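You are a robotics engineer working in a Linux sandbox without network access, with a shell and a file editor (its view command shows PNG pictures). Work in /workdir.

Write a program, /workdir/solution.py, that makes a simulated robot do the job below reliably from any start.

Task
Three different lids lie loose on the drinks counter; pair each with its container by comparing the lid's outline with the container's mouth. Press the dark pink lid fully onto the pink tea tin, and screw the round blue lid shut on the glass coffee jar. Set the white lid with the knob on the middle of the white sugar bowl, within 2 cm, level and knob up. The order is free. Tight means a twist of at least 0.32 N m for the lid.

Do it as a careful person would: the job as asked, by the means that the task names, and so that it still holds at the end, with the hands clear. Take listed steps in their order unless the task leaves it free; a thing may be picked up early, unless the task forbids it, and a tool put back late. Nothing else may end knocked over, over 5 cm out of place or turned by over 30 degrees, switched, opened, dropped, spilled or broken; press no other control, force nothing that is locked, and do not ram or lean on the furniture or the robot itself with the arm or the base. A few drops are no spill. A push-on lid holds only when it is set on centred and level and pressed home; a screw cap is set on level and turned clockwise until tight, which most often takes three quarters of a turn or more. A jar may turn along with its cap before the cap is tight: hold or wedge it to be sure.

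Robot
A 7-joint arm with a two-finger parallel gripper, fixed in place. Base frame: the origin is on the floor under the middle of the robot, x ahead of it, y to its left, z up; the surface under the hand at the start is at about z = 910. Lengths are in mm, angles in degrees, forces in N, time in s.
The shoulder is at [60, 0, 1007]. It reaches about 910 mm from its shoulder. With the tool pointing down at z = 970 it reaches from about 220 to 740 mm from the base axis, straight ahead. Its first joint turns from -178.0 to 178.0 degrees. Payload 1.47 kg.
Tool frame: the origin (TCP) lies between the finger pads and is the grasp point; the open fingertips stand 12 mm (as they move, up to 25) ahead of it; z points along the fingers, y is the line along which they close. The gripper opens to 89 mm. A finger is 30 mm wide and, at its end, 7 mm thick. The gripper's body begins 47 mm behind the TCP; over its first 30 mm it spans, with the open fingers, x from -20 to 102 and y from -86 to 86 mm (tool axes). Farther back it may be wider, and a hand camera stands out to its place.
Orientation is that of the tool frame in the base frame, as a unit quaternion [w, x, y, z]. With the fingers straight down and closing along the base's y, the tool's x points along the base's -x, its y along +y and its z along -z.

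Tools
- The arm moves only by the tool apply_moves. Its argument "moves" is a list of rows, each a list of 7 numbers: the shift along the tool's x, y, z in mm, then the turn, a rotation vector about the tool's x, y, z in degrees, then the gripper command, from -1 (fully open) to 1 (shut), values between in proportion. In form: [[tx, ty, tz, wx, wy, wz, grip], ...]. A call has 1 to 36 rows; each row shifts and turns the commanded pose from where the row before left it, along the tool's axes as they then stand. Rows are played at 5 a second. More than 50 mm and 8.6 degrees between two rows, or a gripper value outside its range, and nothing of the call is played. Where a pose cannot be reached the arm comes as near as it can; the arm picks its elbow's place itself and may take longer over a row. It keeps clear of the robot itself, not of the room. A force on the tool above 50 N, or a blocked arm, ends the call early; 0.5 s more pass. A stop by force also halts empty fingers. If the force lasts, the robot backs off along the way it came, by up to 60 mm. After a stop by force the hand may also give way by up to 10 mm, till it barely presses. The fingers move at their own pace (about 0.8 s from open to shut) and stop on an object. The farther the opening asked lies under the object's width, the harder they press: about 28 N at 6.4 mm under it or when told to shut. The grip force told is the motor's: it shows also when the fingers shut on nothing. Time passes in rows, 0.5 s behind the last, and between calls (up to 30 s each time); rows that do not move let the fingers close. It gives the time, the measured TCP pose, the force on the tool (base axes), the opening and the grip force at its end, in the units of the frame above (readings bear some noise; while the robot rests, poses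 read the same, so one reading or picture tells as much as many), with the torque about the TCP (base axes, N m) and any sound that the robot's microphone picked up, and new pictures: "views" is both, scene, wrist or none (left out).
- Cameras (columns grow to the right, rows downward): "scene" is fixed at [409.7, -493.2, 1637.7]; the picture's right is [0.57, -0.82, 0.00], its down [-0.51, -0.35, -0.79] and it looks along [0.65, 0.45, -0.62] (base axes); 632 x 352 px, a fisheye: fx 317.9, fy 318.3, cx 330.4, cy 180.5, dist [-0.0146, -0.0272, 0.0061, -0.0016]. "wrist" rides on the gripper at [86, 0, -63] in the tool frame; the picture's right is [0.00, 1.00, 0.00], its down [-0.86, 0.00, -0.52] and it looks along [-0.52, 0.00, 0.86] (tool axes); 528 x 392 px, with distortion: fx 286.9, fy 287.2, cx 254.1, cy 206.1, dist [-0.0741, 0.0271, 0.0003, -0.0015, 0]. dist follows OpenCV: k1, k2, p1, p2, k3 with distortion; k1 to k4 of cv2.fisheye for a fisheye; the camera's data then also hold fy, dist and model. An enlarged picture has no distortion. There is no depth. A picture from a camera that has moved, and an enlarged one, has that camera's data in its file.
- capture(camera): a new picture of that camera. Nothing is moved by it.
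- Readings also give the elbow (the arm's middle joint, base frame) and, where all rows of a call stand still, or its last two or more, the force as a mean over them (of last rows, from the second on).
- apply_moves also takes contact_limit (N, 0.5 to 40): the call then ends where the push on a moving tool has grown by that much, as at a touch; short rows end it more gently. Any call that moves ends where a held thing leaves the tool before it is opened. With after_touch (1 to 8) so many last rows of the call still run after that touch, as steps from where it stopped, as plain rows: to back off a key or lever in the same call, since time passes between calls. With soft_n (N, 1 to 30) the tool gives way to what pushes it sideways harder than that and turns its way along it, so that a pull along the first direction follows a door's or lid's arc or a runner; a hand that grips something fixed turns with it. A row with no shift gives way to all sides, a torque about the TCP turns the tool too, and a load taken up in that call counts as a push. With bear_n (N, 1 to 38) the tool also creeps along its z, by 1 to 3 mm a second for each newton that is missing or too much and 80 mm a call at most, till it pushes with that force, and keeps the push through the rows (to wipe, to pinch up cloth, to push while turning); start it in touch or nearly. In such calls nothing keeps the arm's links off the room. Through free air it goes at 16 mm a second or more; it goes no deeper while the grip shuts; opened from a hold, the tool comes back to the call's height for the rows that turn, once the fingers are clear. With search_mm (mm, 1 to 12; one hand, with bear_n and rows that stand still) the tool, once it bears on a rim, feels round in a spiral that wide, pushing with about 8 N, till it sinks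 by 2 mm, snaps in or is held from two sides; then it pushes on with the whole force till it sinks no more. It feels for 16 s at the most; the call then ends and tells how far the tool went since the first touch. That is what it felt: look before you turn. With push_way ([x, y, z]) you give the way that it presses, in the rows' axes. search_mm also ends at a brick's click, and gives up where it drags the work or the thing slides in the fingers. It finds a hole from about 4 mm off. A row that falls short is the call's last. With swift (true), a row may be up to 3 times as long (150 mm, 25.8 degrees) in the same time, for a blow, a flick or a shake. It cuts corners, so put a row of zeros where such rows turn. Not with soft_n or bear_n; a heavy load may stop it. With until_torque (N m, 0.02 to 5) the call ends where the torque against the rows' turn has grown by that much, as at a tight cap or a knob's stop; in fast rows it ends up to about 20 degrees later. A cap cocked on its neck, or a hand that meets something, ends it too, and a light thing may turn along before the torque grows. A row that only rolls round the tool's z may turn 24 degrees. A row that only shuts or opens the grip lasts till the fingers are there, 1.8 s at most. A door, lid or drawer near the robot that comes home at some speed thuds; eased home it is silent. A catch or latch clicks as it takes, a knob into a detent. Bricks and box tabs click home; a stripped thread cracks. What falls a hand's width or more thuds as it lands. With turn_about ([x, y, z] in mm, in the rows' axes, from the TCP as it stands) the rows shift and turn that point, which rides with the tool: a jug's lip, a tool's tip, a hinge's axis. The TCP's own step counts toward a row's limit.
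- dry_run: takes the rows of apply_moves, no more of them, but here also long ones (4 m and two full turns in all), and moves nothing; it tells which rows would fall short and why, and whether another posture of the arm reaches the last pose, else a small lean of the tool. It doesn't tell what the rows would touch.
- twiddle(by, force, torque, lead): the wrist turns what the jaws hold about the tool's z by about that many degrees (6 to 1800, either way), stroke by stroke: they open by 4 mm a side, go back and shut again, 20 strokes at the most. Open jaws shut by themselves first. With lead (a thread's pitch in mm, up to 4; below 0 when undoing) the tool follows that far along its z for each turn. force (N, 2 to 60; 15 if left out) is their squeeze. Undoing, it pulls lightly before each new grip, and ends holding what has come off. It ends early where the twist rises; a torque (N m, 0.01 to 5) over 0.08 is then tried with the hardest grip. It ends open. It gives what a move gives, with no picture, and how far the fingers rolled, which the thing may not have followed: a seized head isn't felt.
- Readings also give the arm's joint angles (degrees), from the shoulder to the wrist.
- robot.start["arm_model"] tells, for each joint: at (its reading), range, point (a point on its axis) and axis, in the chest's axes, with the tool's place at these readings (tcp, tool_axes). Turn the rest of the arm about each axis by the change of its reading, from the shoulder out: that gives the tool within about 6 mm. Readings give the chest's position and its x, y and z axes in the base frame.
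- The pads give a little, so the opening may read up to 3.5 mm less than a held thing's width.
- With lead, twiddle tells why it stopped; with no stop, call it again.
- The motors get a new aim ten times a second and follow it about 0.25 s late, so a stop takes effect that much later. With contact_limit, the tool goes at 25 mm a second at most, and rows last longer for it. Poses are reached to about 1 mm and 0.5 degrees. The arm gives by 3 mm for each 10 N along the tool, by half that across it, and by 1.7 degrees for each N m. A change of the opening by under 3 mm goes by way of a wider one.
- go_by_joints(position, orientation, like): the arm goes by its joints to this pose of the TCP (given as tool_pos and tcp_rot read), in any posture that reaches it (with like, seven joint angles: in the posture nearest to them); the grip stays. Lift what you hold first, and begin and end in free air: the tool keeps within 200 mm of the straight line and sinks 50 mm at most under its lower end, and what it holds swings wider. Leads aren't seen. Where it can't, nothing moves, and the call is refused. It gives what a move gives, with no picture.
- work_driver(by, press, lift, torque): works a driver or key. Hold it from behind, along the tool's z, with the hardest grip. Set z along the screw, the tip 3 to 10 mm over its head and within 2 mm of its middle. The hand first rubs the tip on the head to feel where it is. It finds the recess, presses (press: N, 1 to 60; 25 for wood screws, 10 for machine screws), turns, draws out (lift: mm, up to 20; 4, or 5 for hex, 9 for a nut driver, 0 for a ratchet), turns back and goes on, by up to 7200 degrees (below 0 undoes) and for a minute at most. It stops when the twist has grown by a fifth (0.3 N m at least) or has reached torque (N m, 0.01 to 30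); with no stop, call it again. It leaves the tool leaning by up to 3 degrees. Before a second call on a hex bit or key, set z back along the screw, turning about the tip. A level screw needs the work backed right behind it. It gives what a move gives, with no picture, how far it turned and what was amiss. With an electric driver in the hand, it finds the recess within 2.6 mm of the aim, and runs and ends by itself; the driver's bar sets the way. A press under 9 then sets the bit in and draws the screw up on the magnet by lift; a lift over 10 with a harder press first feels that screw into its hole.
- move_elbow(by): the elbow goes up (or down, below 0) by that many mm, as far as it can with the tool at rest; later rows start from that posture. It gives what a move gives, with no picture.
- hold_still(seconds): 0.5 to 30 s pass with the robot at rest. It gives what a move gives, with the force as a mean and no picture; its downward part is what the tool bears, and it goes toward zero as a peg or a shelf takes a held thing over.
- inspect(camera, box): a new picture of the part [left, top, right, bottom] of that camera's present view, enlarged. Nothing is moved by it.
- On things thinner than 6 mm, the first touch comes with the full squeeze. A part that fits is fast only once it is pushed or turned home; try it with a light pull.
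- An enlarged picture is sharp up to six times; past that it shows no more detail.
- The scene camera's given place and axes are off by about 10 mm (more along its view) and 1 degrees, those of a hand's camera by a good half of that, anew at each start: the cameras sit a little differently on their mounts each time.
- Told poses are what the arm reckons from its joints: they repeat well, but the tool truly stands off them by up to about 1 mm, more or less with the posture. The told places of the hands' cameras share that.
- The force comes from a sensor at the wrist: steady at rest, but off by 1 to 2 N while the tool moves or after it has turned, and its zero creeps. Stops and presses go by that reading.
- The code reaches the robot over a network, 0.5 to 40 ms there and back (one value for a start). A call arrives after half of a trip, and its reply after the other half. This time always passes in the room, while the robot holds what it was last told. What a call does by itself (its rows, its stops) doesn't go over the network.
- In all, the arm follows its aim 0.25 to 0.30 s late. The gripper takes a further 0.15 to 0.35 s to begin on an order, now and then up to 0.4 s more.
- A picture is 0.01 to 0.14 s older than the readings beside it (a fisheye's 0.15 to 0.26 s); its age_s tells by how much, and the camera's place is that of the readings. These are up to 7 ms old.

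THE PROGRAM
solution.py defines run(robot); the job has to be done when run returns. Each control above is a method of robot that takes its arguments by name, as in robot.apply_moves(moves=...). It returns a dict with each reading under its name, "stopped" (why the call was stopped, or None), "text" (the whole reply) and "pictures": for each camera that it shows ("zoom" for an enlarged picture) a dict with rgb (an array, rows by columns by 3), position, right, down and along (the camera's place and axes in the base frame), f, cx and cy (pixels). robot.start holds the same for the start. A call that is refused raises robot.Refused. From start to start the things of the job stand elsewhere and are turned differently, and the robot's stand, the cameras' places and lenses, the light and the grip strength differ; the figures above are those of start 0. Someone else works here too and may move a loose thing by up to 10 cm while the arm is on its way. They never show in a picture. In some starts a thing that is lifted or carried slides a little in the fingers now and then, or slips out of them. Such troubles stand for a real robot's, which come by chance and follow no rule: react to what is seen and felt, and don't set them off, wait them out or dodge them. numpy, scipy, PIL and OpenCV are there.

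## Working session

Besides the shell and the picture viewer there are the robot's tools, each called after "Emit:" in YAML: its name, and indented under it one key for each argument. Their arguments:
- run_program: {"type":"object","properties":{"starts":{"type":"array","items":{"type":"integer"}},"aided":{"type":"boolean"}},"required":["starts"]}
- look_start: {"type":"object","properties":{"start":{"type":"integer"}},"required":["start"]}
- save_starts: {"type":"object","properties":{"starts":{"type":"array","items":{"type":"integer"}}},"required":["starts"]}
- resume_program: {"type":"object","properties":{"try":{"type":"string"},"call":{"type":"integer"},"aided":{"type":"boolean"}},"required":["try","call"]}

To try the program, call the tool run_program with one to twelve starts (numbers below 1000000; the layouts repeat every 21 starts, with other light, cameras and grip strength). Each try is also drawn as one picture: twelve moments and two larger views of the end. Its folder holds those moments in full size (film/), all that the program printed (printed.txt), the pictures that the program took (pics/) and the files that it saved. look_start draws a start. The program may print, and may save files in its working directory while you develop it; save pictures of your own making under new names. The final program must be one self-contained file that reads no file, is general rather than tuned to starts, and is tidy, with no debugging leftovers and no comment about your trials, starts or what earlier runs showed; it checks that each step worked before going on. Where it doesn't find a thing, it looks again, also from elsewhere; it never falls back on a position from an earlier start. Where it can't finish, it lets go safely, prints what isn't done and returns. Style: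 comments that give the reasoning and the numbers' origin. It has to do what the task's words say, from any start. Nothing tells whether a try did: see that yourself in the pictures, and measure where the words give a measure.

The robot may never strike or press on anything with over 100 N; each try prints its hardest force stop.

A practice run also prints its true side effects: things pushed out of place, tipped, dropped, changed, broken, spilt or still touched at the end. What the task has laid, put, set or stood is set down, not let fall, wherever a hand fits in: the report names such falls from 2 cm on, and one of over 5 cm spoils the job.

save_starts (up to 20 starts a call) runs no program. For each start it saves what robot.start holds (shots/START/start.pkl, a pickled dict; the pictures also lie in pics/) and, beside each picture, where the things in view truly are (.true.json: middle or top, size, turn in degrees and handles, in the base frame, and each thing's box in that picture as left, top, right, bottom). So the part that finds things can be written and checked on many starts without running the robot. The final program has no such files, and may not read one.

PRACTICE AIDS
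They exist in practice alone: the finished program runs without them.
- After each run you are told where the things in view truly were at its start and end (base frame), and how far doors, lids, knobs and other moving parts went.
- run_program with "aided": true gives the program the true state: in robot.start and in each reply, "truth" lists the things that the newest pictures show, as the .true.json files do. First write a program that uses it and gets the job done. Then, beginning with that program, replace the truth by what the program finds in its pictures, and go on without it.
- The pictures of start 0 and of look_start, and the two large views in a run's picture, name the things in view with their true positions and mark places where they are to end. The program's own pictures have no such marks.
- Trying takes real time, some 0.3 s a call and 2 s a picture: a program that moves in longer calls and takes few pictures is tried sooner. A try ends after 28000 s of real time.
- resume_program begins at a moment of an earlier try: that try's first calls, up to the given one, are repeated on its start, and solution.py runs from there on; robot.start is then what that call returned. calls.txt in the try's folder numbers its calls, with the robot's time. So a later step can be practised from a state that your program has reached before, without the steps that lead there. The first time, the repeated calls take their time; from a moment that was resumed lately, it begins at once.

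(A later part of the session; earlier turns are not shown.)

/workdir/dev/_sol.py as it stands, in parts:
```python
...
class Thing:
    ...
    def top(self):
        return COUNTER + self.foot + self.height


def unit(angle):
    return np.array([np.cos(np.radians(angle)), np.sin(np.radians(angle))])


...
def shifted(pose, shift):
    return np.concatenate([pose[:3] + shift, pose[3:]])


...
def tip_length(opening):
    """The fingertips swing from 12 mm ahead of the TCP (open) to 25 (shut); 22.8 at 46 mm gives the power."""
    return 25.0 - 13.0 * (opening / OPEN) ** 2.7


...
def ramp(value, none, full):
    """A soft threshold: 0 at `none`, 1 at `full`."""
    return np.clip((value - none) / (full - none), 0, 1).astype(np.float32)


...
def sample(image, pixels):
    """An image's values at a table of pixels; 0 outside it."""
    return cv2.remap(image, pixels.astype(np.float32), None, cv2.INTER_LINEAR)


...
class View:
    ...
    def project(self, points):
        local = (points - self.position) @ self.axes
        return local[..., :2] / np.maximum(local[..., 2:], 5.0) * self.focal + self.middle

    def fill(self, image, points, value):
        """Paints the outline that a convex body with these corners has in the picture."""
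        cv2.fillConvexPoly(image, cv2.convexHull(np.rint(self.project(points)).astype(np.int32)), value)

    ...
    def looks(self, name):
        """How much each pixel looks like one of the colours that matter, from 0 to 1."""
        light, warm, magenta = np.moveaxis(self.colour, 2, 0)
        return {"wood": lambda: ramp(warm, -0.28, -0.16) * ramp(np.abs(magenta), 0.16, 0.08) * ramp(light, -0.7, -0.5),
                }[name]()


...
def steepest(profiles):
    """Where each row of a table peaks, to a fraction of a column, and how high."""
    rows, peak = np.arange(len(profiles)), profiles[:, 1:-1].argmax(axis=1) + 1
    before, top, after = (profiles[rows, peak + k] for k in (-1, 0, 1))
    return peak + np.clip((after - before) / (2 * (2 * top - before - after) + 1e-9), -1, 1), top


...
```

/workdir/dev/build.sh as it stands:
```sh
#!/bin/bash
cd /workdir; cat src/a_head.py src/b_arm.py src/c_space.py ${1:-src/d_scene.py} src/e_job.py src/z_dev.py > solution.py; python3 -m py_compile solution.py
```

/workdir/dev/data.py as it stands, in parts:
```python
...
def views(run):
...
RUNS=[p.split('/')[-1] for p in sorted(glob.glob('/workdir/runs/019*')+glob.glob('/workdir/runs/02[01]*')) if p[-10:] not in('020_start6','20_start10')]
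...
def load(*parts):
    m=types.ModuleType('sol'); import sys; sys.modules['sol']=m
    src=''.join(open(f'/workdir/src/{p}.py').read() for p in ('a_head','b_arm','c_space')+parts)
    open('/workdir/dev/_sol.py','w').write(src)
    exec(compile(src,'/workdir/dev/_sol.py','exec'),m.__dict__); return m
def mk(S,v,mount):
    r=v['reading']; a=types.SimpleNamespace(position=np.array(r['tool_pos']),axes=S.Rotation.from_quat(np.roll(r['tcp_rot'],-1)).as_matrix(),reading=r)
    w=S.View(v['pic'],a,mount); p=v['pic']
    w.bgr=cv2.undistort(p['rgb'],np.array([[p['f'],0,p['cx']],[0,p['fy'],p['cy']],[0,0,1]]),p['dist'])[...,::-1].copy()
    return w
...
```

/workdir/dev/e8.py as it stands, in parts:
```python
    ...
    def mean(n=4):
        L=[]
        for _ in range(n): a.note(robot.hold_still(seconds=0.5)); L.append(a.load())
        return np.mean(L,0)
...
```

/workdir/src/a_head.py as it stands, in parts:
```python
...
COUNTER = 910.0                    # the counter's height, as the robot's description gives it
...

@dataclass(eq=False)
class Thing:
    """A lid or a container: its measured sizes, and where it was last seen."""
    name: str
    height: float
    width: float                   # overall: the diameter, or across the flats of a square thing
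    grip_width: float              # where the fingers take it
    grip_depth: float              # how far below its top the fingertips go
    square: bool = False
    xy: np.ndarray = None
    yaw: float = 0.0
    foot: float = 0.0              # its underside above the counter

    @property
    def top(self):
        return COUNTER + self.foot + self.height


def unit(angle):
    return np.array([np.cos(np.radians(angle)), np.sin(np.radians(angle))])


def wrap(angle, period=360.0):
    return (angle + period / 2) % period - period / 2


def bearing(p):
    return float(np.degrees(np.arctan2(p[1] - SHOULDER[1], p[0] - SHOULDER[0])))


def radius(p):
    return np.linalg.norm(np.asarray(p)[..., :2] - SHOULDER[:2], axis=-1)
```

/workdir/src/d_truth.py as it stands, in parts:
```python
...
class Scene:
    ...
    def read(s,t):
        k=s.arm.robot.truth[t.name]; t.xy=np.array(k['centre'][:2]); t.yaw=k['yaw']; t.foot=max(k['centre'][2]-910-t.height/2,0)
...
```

View /workdir/dev/m.png

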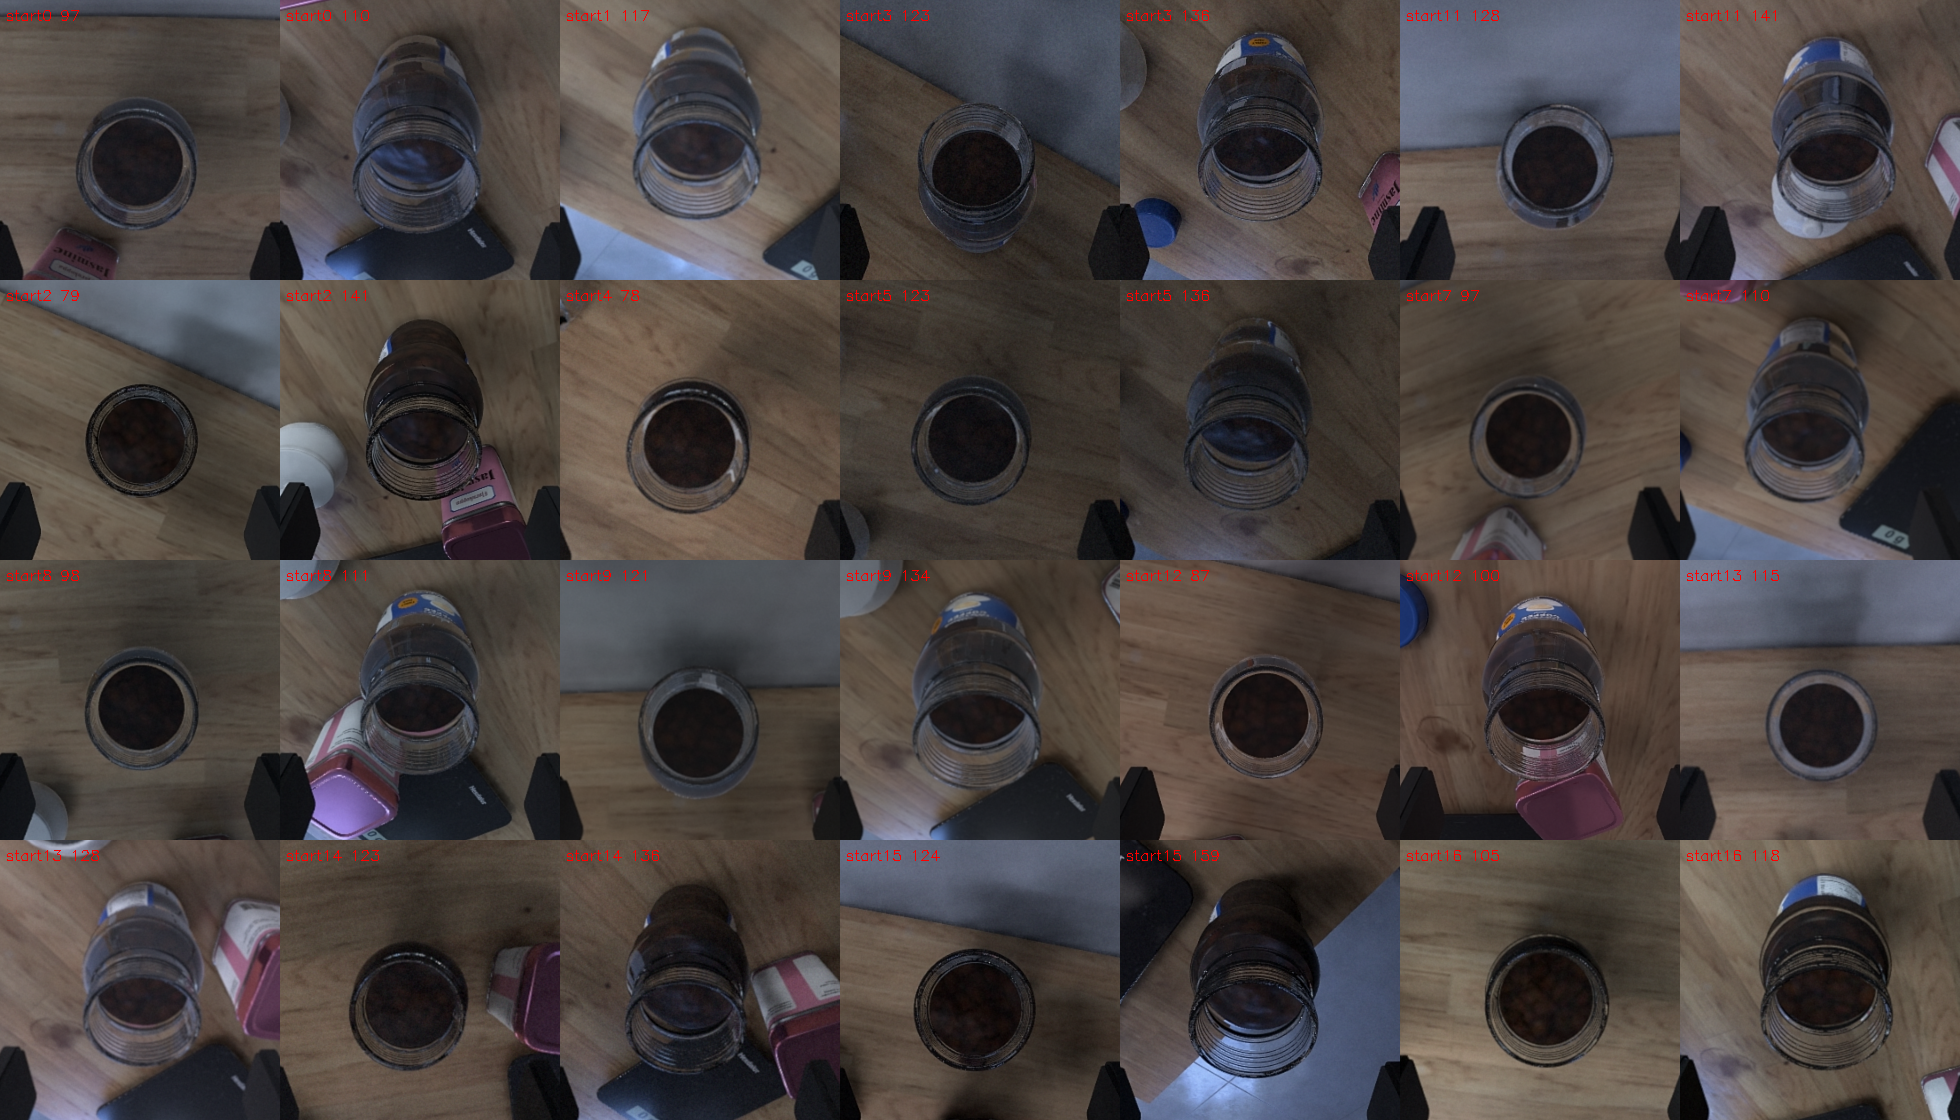

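```bash
cd /workdir/dev && cat > prof.py <<'E'
from data import *
S=load('d1_view'); M=pickle.load(open('mounts.pkl','rb'))
names={'sugar bowl lid':36,'blue':26,'sugar bowl':65,'coffee jar':163,'pink':18,'tea tin':113}
acc={n:[] for n in names}; top={n:[] for n in names}
for r in RUNS:
    for v in views(r):
        tag=v['tags'][-1]
        if tag.startswith('held') or tag=='start': continue
        w=None
        for n,H in names.items():
            t=v['truth'].get(n)
            if not t or t['tilt']>1 or t['foot_top_z'][0]>911: continue
            if not(tag in('roll','survey') or tag=='refine '+n): continue
            w=w or mk(S,v,M[r])
            c=np.array([*t['centre'][:2],910.]); d=c+[0,0,H/2]-w.position; dist=np.linalg.norm(d); el=np.degrees(np.arcsin(-d[2]/dist))
            g=np.arange(-55,55,.25); im=w.bgr.astype(np.float32); im*=100/np.median(im[w.looks('wood')>.9],axis=0)*[.7,.9,1.15]
            a=np.append(S.unit(t['yaw']),0); b=np.cross([0,0,1],a)
            if tag=='refine '+n:
                if n not in('pink','tea tin'): a=np.append(d[:2]/np.linalg.norm(d[:2]),0)
                else: a=max([a,b,-a,-b],key=lambda q:q@d)
                b=np.cross([0,0,1],a)
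                P=c+[0,0,H]+g[None,:,None]*b+g[:,None,None]*a
                top[n].append(S.sample(im,w.project(P)))
            s=np.cross(d,[0,0,1]); s/=np.linalg.norm(s)
            P=c+g[None,:,None]*s+np.arange(175,-45,-.25)[:,None,None]*[0,0,1]
            px=w.project(P)
            if S.sample(w.seen,w.project(c+np.array([[x,y,z] for x in(-35,35) for y in (-35,35) for z in (0,H)])[None])).min()>.9: acc[n].append((el+dist/25,S.sample(im,px)))
rows=[np.hstack([min(acc[n],key=lambda a:a[0])[1] for n in names]),np.hstack([np.median(top[n],axis=0) for n in names])]
im=np.clip(np.vstack(rows),0,255).astype(np.uint8)
for k in range(6):
    for z in range(0,170,10): cv2.line(im,(k*440+215,(175-z)*4),(k*440+225,(175-z)*4),(0,255,255))
    for x in range(-50,51,10): cv2.line(im,(k*440+220+4*x,1095),(k*440+220+4*x,1105),(0,255,255)); cv2.line(im,(k*440+215,1100+4*x),(k*440+225,1100+4*x),(0,255,255))
cv2.imwrite('m.png',cv2.resize(im,None,fx=.75,fy=.75,interpolation=cv2.INTER_AREA))
E
python3 prof.py
```

```text
bash:  4015 Killed                     python3 prof.py
```

View /workdir/dev/m.png

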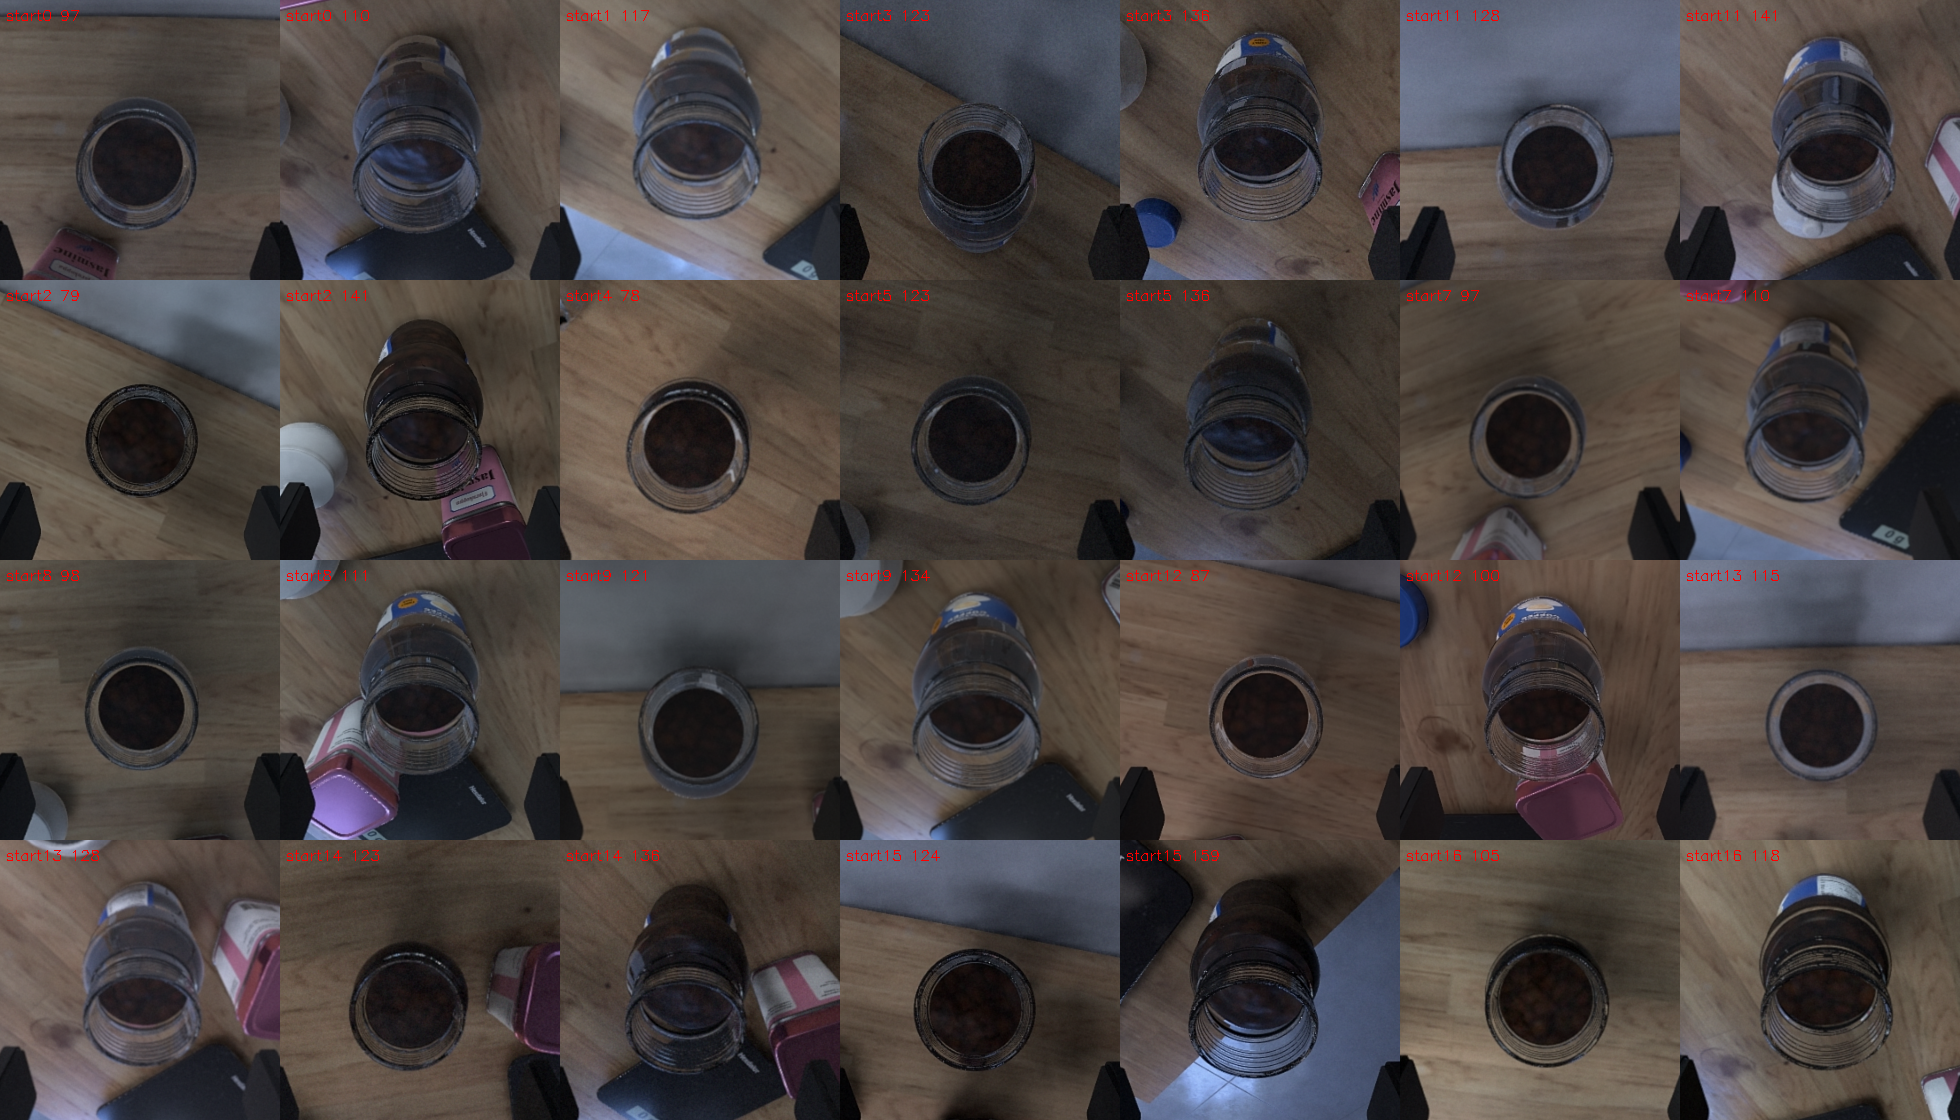

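```bash
cd /workdir/dev && sed -i 's/acc\[n\].append((el+dist\/25,S.sample(im,px)))/acc[n]=[min(acc[n]+[(el+dist\/25,S.sample(im,px))],key=lambda a:a[0])]/' prof.py && rm m.png && python3 prof.py && ls m.png
```

```text
m.png
```

View /workdir/dev/m.png

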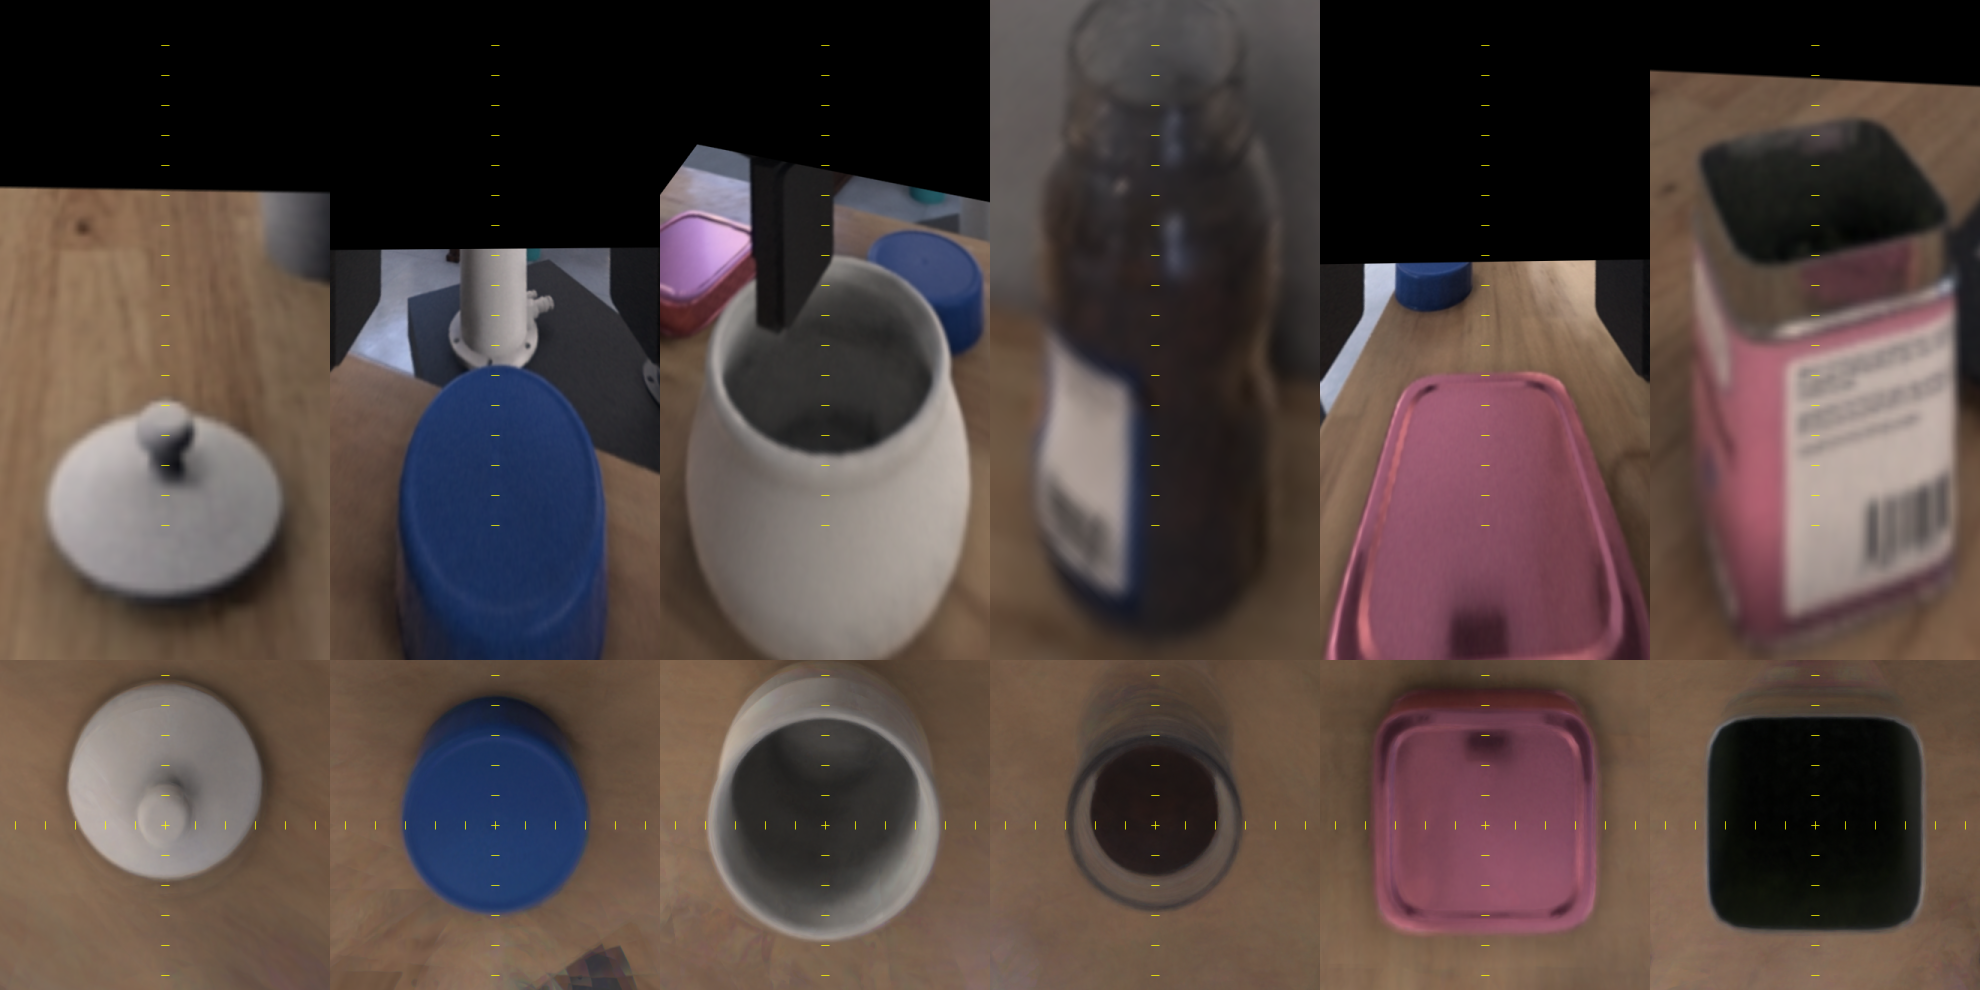

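```bash
cd /workdir && python3 - <<'E'
import re
s=open('src/a_head.py').read()
a=s.index('@dataclass(eq=False)'); b=s.index('def unit(')
s=s[:a]+'''@dataclass(eq=False)
class Thing:
    """A lid or a container: its sizes and looks, and where it was last seen."""
    name: str
    height: float
    width: float                   # overall: the diameter, or across the flats of a square thing
    grip_width: float              # where the fingers take it
    grip_depth: float              # how far below its top the fingertips go
    colour: str
    edges: list                    # outlines to look for: each a convex stack of rings, and a colour step
    square: bool = False
    place: np.ndarray = None       # its middle's x, y and z, its turn, then its tilt about the base's x and y

    xy = property(lambda self: self.place[:2])
    yaw = property(lambda self: self.place[3])
    tilt = property(lambda self: np.linalg.norm(self.place[4:]))
    top = property(lambda self: self.place[2] + self.height / 2)
    foot = property(lambda self: self.top - self.height - COUNTER)

    def standing(self, xy, yaw=0.0, foot=0.0):
        """Its place when upright, with its underside that far above the counter."""
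        return np.array([*xy, COUNTER + foot + self.height / 2, yaw, 0.0, 0.0])

    def points(self, rings):
        """Points round the rings (height, half width), from its middle. Square things have 13 mm corners."""
        around = unit(np.arange(3.75, 360, 7.5)).T
        return np.vstack([np.column_stack([13 * around + (half - 13) * np.sign(around) if self.square else half * around,
                                           np.full(len(around), height - self.height / 2)]) for height, half in rings])


def attitude(place):
    return (Rotation.from_rotvec([*place[4:], 0], degrees=True) * Rotation.from_euler("z", place[3], degrees=True)).as_matrix()


def placed(points, place):
    return place[:3] + points @ attitude(place).T


'''+s[b:]
open('src/a_head.py','w').write(s)
E
cat > src/d2_fit.py <<'E'
# ---------------------------------------------------------------------------------------------- outlines

# Weights on the colour channels that make a thing's usual step against the wood about 1.
PINKER, BLUER, WHITER = (0, 0, 3.0), (0, -1.0, 0), (1.0, -2.0, 0)


def catalogue():
    """The containers, each with the lid that matches its mouth. The rings were measured in wrist pictures."""
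    bowl = Thing("sugar bowl", 65, 89, 0, 0, "grey",
                 [([(0, 30), (10, 41), (25, 44.5), (40, 43.5), (64, 38.5)], WHITER), ([(65, 35.7)], (-2.5, 0, 0))])
    white = Thing("white lid", 36, 78, 18, 13, "grey", [([(7, 39), (10, 38)], WHITER)])
    tin = Thing("tea tin", 113, 74, 73, 34, "black",
                [([(113, 35.3)], (-1.3, 0, 0)), ([(0, 37), (94, 37)], (0, -2, 3))], square=True)
    pink = Thing("pink lid", 18, 82, 81.5, 15, "pink", [([(0, 37.3), (18, 36.5)], PINKER)], square=True)
    jar = Thing("coffee jar", 163, 80, 60.5, 27, "dark",
                [([(163, 29.4)], (-3.5, 0, 0)), ([(163, 26.5)], (3.5, 0, 0)), ([(3, 38), (112, 39)], (-1.5, -1.5, 0))])
    blue = Thing("blue lid", 26, 66, 65, 22, "blue", [([(0, 31.5), (26, 30.5)], BLUER)])
    return {bowl: white, tin: pink, jar: blue}


class Outline:
    """Points along a thing's outlines in one view, with their outward normals in the picture."""

    def __init__(self, view, thing, place, count=60):
        points, normals, steps = [], [], []
        for rings, step in thing.edges:
            body = thing.points(rings)
            body = np.column_stack([body, view.project(placed(body, place))])
            hull = cv2.convexHull(np.float32(body[:, 3:]), returnPoints=False)[:, 0]
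            loop = body[np.append(hull, hull[0])]
            length = np.append(0, np.cumsum(np.linalg.norm(np.diff(loop[:, 3:], axis=0), axis=1)))
            loop = np.column_stack([np.interp(np.arange(count) * length[-1] / count, length, column) for column in loop.T])
            across = (np.roll(loop, -1, 0) - np.roll(loop, 1, 0))[:, :2:-1] * [1, -1]
            points.append(loop[:, :3])
            normals.append(across / (np.linalg.norm(across, axis=1, keepdims=True) + 1e-9))
            steps += [step] * count
        self.view, self.points, self.normals, self.steps = view, np.vstack(points), np.vstack(normals), np.float32(steps)
        self.scale = view.focal[0] / np.linalg.norm(place[:3] - view.position)          # pixels per mm

    def pixels(self, place):
        return self.view.project(placed(self.points, place))

    def contrast(self, pixels, span):
        """The colour step across the outline at a table of pixels (a row for each point), and what of it is in view."""
        inner, outer = (pixels + side * span * self.normals[:, None] for side in (-1, 1))
        step = ((sample(self.view.colour, inner) - sample(self.view.colour, outer)) * self.steps[:, None]).sum(axis=-1)
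        seen = (sample(self.view.seen, inner) > 0.99) & (sample(self.view.seen, outer) > 0.99)
        return step * seen, seen


def in_view(views, place):
    return [view for view in views if (np.abs(view.project(place[:3]) / view.middle - 1) < 1.05).all()]


def scan(views, thing, place, reach, turns=(0,)):
    """The best match on a grid of level shifts and of turns."""
    ticks = np.linspace(-reach, reach, 17)
    shifts = np.array([(x, y, 0) for x in ticks for y in ticks])
    best = []
    for turn in turns:
        turned, votes = place + [0, 0, 0, turn, 0, 0], np.zeros(len(shifts))
        for view in views:
            line = Outline(view, thing, turned, 32)
            pixels = view.project(placed(line.points, turned)[:, None] + shifts)
            votes += np.clip(line.contrast(pixels, max(1.3, line.scale * reach / 10))[0], -0.3, 0.8).sum(axis=0)
        best.append((votes.max(), shifted(turned, shifts[votes.argmax()])))
    return max(best, key=lambda option: option[0])[1]


def fit(views, thing, start, freedom, reaches=(5, 3, 2, 2)):
    """Moves a thing's outlines onto the nearest colour steps, looking so many pixels to both sides each round.

    The rows of freedom are the ways in which its place may change, each as long as is plausible.
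    """
    freedom, amount = np.asarray(freedom, float), np.zeros(len(freedom))
    for reach in reaches:
        place, offsets = start + amount @ freedom, np.linspace(-1.5 * reach, 1.5 * reach, 31)
        rows, gaps = [np.eye(len(freedom))], [-amount]
        for view in views:
            line = Outline(view, thing, place)
            pixels = line.pixels(place)
            steps, seen = line.contrast(pixels[:, None] + offsets[:, None] * line.normals[:, None], 1.2)
            column, strength = steepest(steps * np.exp(-(offsets / reach) ** 2 / 3))
            gap = offsets[0] + column * (offsets[1] - offsets[0])
            weight = np.sqrt(ramp(strength, 0.1, 0.5) / (1 + (3 * gap / reach) ** 2)) * seen.all(axis=1)
            slopes = [((line.pixels(place + 0.01 * way) - pixels) * line.normals).sum(axis=1) / 0.01 for way in freedom]
            rows.append(np.transpose(slopes) * weight[:, None])
            gaps.append(gap * weight)
        amount = amount + np.linalg.lstsq(np.vstack(rows), np.concatenate(gaps), rcond=None)[0]
    return start + amount @ freedom


def match(views, thing, place):
    """The share of a thing's outlines that the pictures bear out. A glimpse of only a small part counts for less."""
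    found, due = 0.0, 0
    for view in views:
        line = Outline(view, thing, place)
        steps, seen = line.contrast(line.pixels(place)[:, None], 1.5)
        found, due = found + ramp(steps, 0.1, 0.45).sum(), due + seen.sum()
    return found / max(due, 30 * len(thing.edges))


def locate(views, thing, place, reach, turns=(-8, 0, 8)):
    """An upright thing's place near a guess, and how well it matches there."""
    views = in_view(views, place)
    place = scan(views, thing, place, reach, turns if thing.square else (0,))
    place = fit(views, thing, place, 10 * np.eye(6)[[0, 1, 3] if thing.square else [0, 1]])
    return match(views, thing, place), place


E
cd dev && cat >> data.py <<'E'
TN={'sugar bowl':'sugar bowl','white lid':'sugar bowl lid','tea tin':'tea tin','pink lid':'pink','coffee jar':'coffee jar','blue lid':'blue'}
def things(S):
    c=S.catalogue(); return {TN[t.name]:t for t in [*c,*c.values()]}
def tplace(t,k): return t.standing(k['centre'][:2],k['yaw'],k['foot_top_z'][0]-910)
def draw(S,w,t,place,im=None,col=(0,255,0),k=1):
    im=w.bgr if im is None else im
    for p in S.Outline(w,t,place).pixels(place): cv2.circle(im,tuple(np.int32(((p+.5)*k-.5)*16)),12,col,-1,cv2.LINE_AA,4)
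def crop(S,w,t,place,size=280,txt=''):
    px=S.Outline(w,t,place).pixels(place); c=(px.max(0)+px.min(0))/2; h=(px.max(0)-px.min(0)).max()*.62+4; k=size/2/h
    A=np.array([[k,0,size/2-k*c[0]],[0,k,size/2-k*c[1]]]); im=cv2.warpAffine(w.bgr,A,(size,size),flags=cv2.INTER_CUBIC)
    im=np.clip(im*(190/max(np.percentile(im,97),60)),0,255).astype(np.uint8)
    for p in px: cv2.circle(im,tuple(np.int32((A@[*p,1])*16)),12,(0,255,0),-1,cv2.LINE_AA,4)
    cv2.putText(im,txt,(3,14),0,0.42,(0,255,255),1); return im
def sheet(ims,n=7):
    ims=list(ims)
    while len(ims)%n: ims.append(ims[0]*0)
    cv2.imwrite('/workdir/dev/m.png',np.vstack([np.hstack(ims[i:i+n]) for i in range(0,len(ims),n)]))
E
cat > t_refine.py <<'E'
from data import *; import time,collections
S=load('d1_view','d2_fit'); M=pickle.load(open('mounts.pkl','rb')); T=things(S); R=collections.defaultdict(list); rng=np.random.default_rng(0)
for r in RUNS:
    for v in views(r):
        tag=v['tags'][-1]
        if not tag.startswith('refine'): continue
        n=tag[7:]; k=v['truth'][n]; t=T[n]
        if k['tilt']>4: continue
        w=mk(S,v,M[r]); p=tplace(t,k)
        sc,q=S.locate([w],t,p+[*rng.uniform(-10,10,2),0,rng.uniform(-8,8),0,0],20)
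        d=p[:2]-w.position[:2]; d/=np.linalg.norm(d); e=q-p
        R[n,p[2]-t.height/2>915].append(([e[:2]@d,e[:2]@[-d[1],d[0]],S.wrap(e[3],90)*t.square,sc],crop(S,w,t,q,txt=f'{r[9:]} {v["i"]} {sc:.2f} {e[:2]}')))
ims=[]
for n in sorted(R):
    a=np.array([x[0] for x in R[n]]); print(n,len(a),'mean',a.mean(0),'sd',a.std(0),'max',np.abs(a).max(0)[:3],'minscore',a[:,3].min().round(2))
    ims+=[R[n][a[:,3].argmin()][1],R[n][np.hypot(a[:,0],a[:,1]).argmax()][1]]
sheet(ims,6)
E
time python3 t_refine.py
```

```text
('blue', np.False_) 19 mean [-1.6  -0.25  0.    0.95] sd [0.51 0.71 0.   0.04] max [2.75 2.14 0.  ] minscore 0.85
('blue', np.True_) 87 mean [-1.   -0.14  0.    0.89] sd [1.09 0.72 0.   0.09] max [2.96 2.12 0.  ] minscore 0.69
('coffee jar', np.False_) 55 mean [-0.57 -0.12  0.    0.67] sd [1.15 0.89 0.   0.12] max [2.6  2.42 0.  ] minscore 0.38
('pink', np.False_) 18 mean [-1.84 -0.22  0.04  0.86] sd [0.59 0.93 0.56 0.08] max [3.62 1.96 1.19] minscore 0.74
('pink', np.True_) 58 mean [-0.95 -0.38 -0.18  0.78] sd [0.87 0.88 1.   0.09] max [3.11 2.32 2.97] minscore 0.55
('sugar bowl', np.False_) 29 mean [ 0.38 -0.78  0.    0.75] sd [0.49 1.21 0.   0.06] max [1.27 5.78 0.  ] minscore 0.6
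('sugar bowl lid', np.False_) 24 mean [-0.15 -0.1   0.    1.  ] sd [0.55 0.6  0.   0.  ] max [1.41 1.17 0.  ] minscore 1.0
('sugar bowl lid', np.True_) 18 mean [ 0.64 -0.14  0.    0.74] sd [0.46 0.74 0.   0.05] max [1.53 1.63 0.  ] minscore 0.63
('tea tin', np.False_) 41 mean [-0.51 -0.43  0.11  0.58] sd [0.86 2.42 0.49 0.09] max [2.52 7.15 1.37] minscore 0.31
real	0m19.146s
user	0m19.435s
sys	0m1.756s
```

View /workdir/dev/m.png

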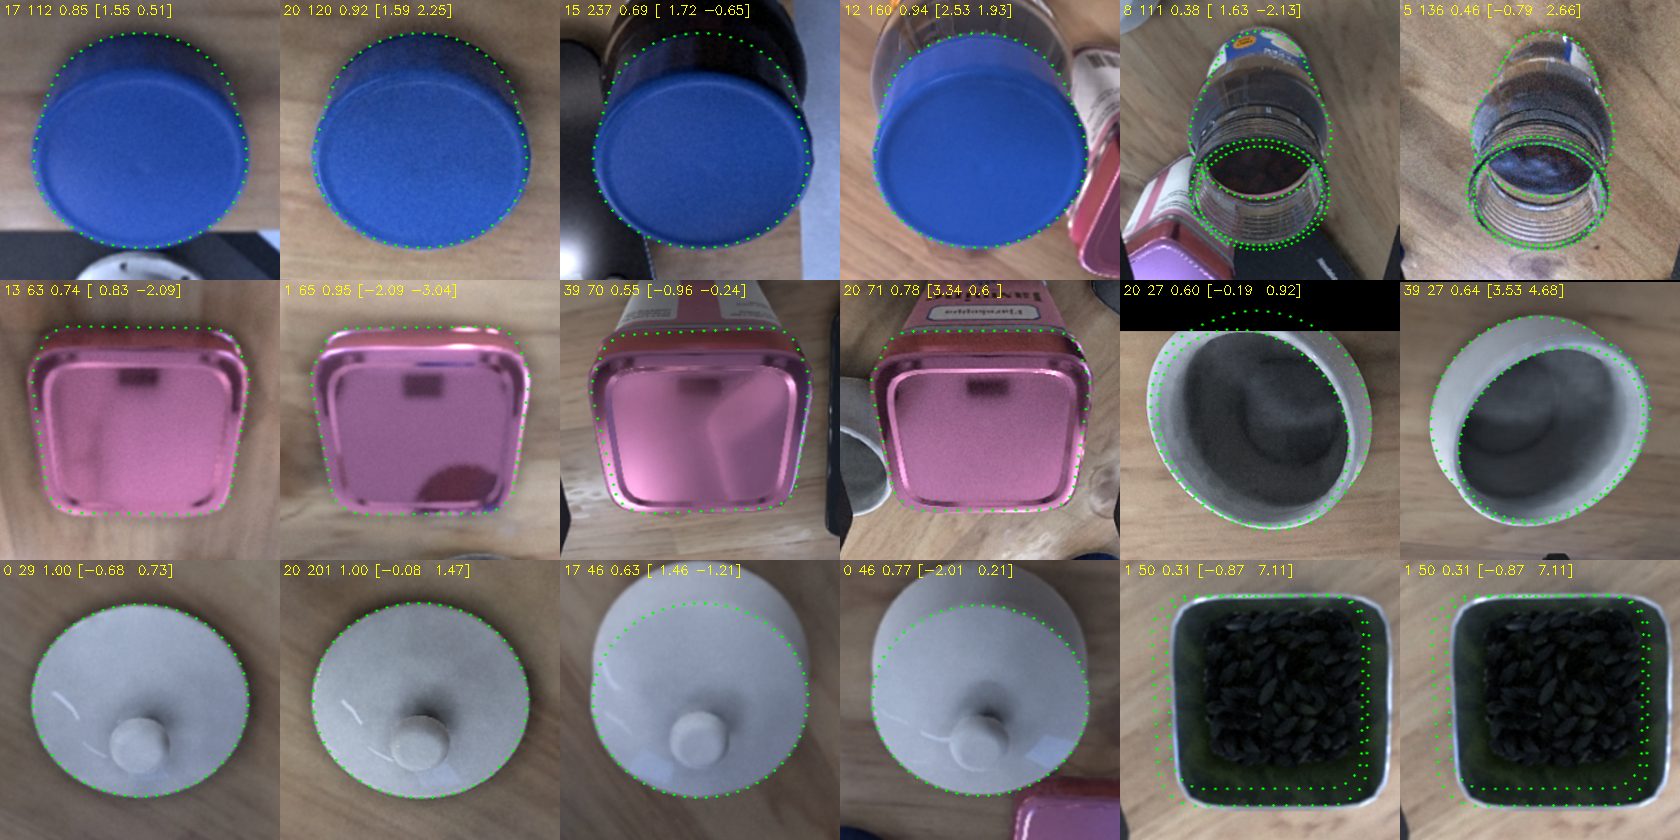

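```bash
cd /workdir/dev && cat > t_rings.py <<'E'
from data import *; import time,collections,dataclasses,sys
S=load('d1_view','d2_fit'); M=pickle.load(open('mounts.pkl','rb')); T=things(S); D=collections.defaultdict(list)
for r in RUNS:
    for v in views(r):
        tag=v['tags'][-1]; w=None
        for n,t in T.items():
            k=v['truth'].get(n)
            if not k or k['tilt']>1 or k['foot_top_z'][0]>911: continue
            if tag=='refine '+n or (tag in('roll','survey') and v['i']%4==0):
                w=w or mk(S,v,M[r]); w.bgr=None; p=tplace(t,k)
                if S.in_view([w],p): D[n].append((w,p))
for n,t in T.items():
  for rings,step in t.edges:
    x0=np.array(rings,float).ravel(); x=x0.copy()
    mkT=lambda x: dataclasses.replace(t,edges=[(x.reshape(-1,2),step)])
    for reach in (5,4,3,3):
        A=[np.eye(len(x))*1.0]; b=[(x0-x)*1.0]
        for w,p in D[n]:
            L=S.Outline(w,mkT(x),p); px=L.pixels(p); off=np.linspace(-1.5*reach,1.5*reach,31)
            st,seen=L.contrast(px[:,None]+off[:,None]*L.normals[:,None],1.2); c,s=S.steepest(st*np.exp(-(off/reach)**2/3)); gap=off[0]+c*(off[1]-off[0])
            wt=np.sqrt(S.ramp(s,.1,.5)/(1+(2*gap/reach)**2))*seen.all(1); J=[]
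            sup=lambda x:(w.project(S.placed(t.points(x.reshape(-1,2)),p))@L.normals.T).max(0)
            for j in range(len(x)): e=np.eye(len(x))[j]*.3; J.append((sup(x+e)-sup(x-e))/.6)
            A.append(np.transpose(J)*wt[:,None]); b.append(gap*wt)
        x=x+np.linalg.lstsq(np.vstack(A),np.concatenate(b),rcond=None)[0]
    print(n,len(D[n]),x0,'->',x.round(1),'match',np.mean([S.match([w],mkT(x),p) for w,p in D[n]]).round(2))
E
time python3 t_rings.py
```

```text
sugar bowl 124 [ 0.  30.  10.  41.  25.  44.5 40.  43.5 64.  38.5] -> [ 0.7 28.4 18.7 40.9 29.9 44.9 37.  44.8 64.7 39. ] match 0.88
sugar bowl 124 [65.  35.7] -> [64.2 34.9] match 0.68
tea tin 104 [113.   35.3] -> [112.2  35.2] match 0.81
tea tin 104 [ 0. 37. 94. 37.] -> [ 0.4 37.3 95.3 37.8] match 0.47
coffee jar 105 [163.   29.4] -> [161.9  29.4] match 0.5
coffee jar 105 [163.   26.5] -> [161.2  27.4] match 0.42
coffee jar 105 [  3.  38. 112.  39.] -> [  2.9  37.2 112.1  38.4] match 0.53
sugar bowl lid 105 [ 7. 39. 10. 38.] -> [ 7.7 39.7 10.  38.7] match 0.91
pink 112 [ 0.  37.3 18.  36.5] -> [-1.2 38.3 16.3 37.7] match 0.88
blue 120 [ 0.  31.5 26.  30.5] -> [-2.9 31.5 23.5 31.5] match 0.84
real	0m17.961s
user	0m17.557s
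sys	0m2.304s
```

```bash
cd /workdir && python3 - <<'E'
s=open('src/d2_fit.py').read()
a=s.index('    bowl = Thing('); b=s.index('    return {bowl')
s=s[:a]+'''    bowl = Thing("sugar bowl", 65, 89, 0, 0, "grey",
                 [([(0, 28), (19, 41), (30, 44.9), (37, 44.8), (64.7, 39)], WHITER), ([(64.2, 34.9)], (-2.5, 0, 0))])
    white = Thing("white lid", 36, 78, 18, 13, "grey", [([(7.7, 39.6), (10, 38.7)], WHITER)])
    tin = Thing("tea tin", 113, 74, 73, 34, "black",
                [([(112.2, 35.2)], (-1.0, 0, 0)), ([(0, 37.3), (95, 37.5), (113, 36.5)], (0.5, -2, 3))], square=True)
    pink = Thing("pink lid", 18, 82, 81.5, 15, "pink", [([(-1, 38.2), (16.3, 37.7)], PINKER)], square=True)
    jar = Thing("coffee jar", 163, 80, 60.5, 27, "dark",
                [([(161.7, 29.4)], (-4, 0, 0)), ([(161.7, 27.2)], (4, 0, 0)), ([(3, 37.2), (112, 38.4), (161, 29.4)], (-1.5, -1.5, 0))])
    blue = Thing("blue lid", 26, 66, 65, 22, "blue", [([(-2, 31.5), (23.5, 31.5)], BLUER)])
'''+s[b:]
s+='''def locate_held(view, lid, expected):
    """A held lid's place. The pads fix it sideways, but it may have slid and swivelled between them."""
    x, y, z = view.tool[1].T
    freedom = [[*4 * x, 0, 0, 0], [*y, 0, 0, 0], [*6 * z, 0, 0, 0], [0, 0, 0, 0, *3 * y[:2]]]
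    places = [fit([view], lid, shifted(expected, slide * z), freedom, (12, 8, 5, 3, 2, 2)) for slide in (0, -6, 6, -12, 12)]
    return max(((match([view], lid, place), place) for place in places), key=lambda option: option[0])


'''
open('src/d2_fit.py','w').write(s)
E
cd dev; cat > t_held.py <<'E'
from data import *; import time,collections
S=load('d1_view','d2_fit'); M=pickle.load(open('mounts.pkl','rb')); T=things(S); R=collections.defaultdict(list); rng=np.random.default_rng(0)
for r in RUNS:
    last={}
    for v in views(r):
        tag=v['tags'][-1]
        if tag.startswith('refine'): last[tag[7:]]=v
        if not tag.startswith('held'): continue
        n=tag[5:]; k=v['truth'][n]; t=T[n]; cn=v['tags'][0][7:]; c=T[cn]
        w=mk(S,v,M[r]); o,ax,_=w.tool; lean=np.arctan2(ax[2,0],-ax[2,2]); tip=S.tip_length(t.grip_width); hd=np.degrees(np.arctan2(ax[1,0],ax[0,0]))
        p=np.array([*(o[:2]+S.unit(hd)*max(tip-14,0)*np.sin(lean)),o[2]-tip*np.cos(lean)-15*np.sin(lean)+t.grip_depth-t.height/2,hd,0,0])
        sc,q=S.locate_held(w,t,p); F=np.array([[*S.unit(hd),0],[*S.unit(hd+90),0],[0,0,1]])
        e=F@(q[:3]-k['centre'])
        pc=tplace(c,last[cn]['truth'][cn]); s1,q1=S.locate([mk(S,last[cn],M[r])],c,pc,20); ec=F@(q1-pc)[:3]
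        w.fill(w.seen,S.placed(t.points([(-2,t.width/2),(t.height*(.4 if 'sugar' in n else 1),t.width/2)]),q),0)
        s2,q2=S.locate([w],c,q1,6,(0,)); e2=F@(q2-q1)[:3]
        R[n].append(([*e,np.linalg.norm(q[4:])-k['tilt'],q[4:]@ax[:2,1],*(ec-e)[:2],*e2[:2],s2,sc],crop(S,w,t,q,txt=f'{r[9:]} {v["i"]} {sc:.2f} {e.round(1)} {k["tilt"]}')))
ims=[]
print('ex ey ez dtilt pitch relx rely c2x c2y s2 sc')
for n in sorted(R):
    a=np.array([x[0] for x in R[n]]); print(n,len(a),'\n mean',np.median(a,0),'\n sd  ',a.std(0),'\n min ',a.min(0),'\n max ',a.max(0))
    ims+=[R[n][j][1] for j in [*a[:,-1].argsort()[:3],*np.linalg.norm(a[:,:3],axis=1).argsort()[-3:]]]
sheet(ims,6)
E
python3 t_refine.py; python3 t_held.py
```

```text
('blue', np.False_) 19 mean [-0.62 -0.23  0.    0.93] sd [0.52 0.68 0.   0.05] max [1.85 1.96 0.  ] minscore 0.81
('blue', np.True_) 87 mean [-0.18 -0.14  0.    0.86] sd [0.85 0.74 0.   0.12] max [2.22 2.24 0.  ] minscore 0.52
('coffee jar', np.False_) 55 mean [-0.21 -0.17  0.    0.76] sd [1.31 0.79 0.   0.14] max [7.1  2.09 0.  ] minscore 0.35
('pink', np.False_) 18 mean [-0.6  -0.03 -0.03  0.99] sd [0.56 0.75 0.29 0.02] max [2.38 1.42 0.74] minscore 0.94
('pink', np.True_) 58 mean [-0.06 -0.29  0.01  0.92] sd [0.64 0.69 0.5  0.06] max [1.63 2.04 1.17] minscore 0.65
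('sugar bowl', np.False_) 29 mean [-0.12 -0.71  0.    0.85] sd [0.51 1.31 0.   0.06] max [1.54 6.11 0.  ] minscore 0.67
('sugar bowl lid', np.False_) 24 mean [ 0.04 -0.07  0.    1.  ] sd [0.56 0.61 0.   0.  ] max [1.19 1.09 0.  ] minscore 1.0
('sugar bowl lid', np.True_) 18 mean [ 0.13 -0.19  0.    0.72] sd [0.41 0.69 0.   0.06] max [0.85 1.68 0.  ] minscore 0.64
('tea tin', np.False_) 41 mean [-0.28 -0.08  0.03  0.83] sd [0.75 0.5  0.33 0.08] max [2.06 1.47 0.75] minscore 0.68
ex ey ez dtilt pitch relx rely c2x c2y s2 sc
blue 18 
 mean [ 1.7   0.09  1.27  0.45  0.03 -1.59 -0.04  0.03  0.5   0.48  0.94] 
 sd   [0.51 0.85 0.58 0.66 0.86 2.01 0.38 3.57 1.11 0.1  0.11] 
 min  [ 0.97 -1.29  0.38 -0.99 -1.2  -4.22 -0.85 -3.31 -2.5   0.35  0.52] 
 max  [2.61 1.76 2.19 1.84 1.84 5.77 0.51 8.5  2.61 0.72 1.  ]
pink 18 
 mean [ 0.06  0.36 -1.5   2.65 -2.65  0.36 -0.05 -0.07 -0.09  0.57  0.84] 
 sd   [0.79 0.74 0.96 0.91 0.74 0.58 0.65 0.49 0.57 0.13 0.06] 
 min  [-1.77 -1.37 -4.1  -0.3  -3.91 -0.73 -1.59 -1.16 -1.6   0.25  0.72] 
 max  [ 1.45  1.25 -0.51  3.91 -0.7   1.82  0.76  0.86  0.88  0.69  0.94]
sugar bowl lid 18 
 mean [-0.17  0.22 -0.42  0.46 -0.49  0.29 -0.   -0.07 -0.03  0.78  0.81] 
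 sd   [0.55 0.61 0.55 0.65 0.73 0.52 0.57 0.3  0.27 0.17 0.06] 
 min  [-1.07 -0.52 -1.73 -0.09 -2.35 -0.81 -1.17 -0.8  -0.56  0.22  0.68] 
 max  [0.87 1.46 0.18 2.35 0.47 1.3  0.8  0.33 0.38 0.87 0.92]
```

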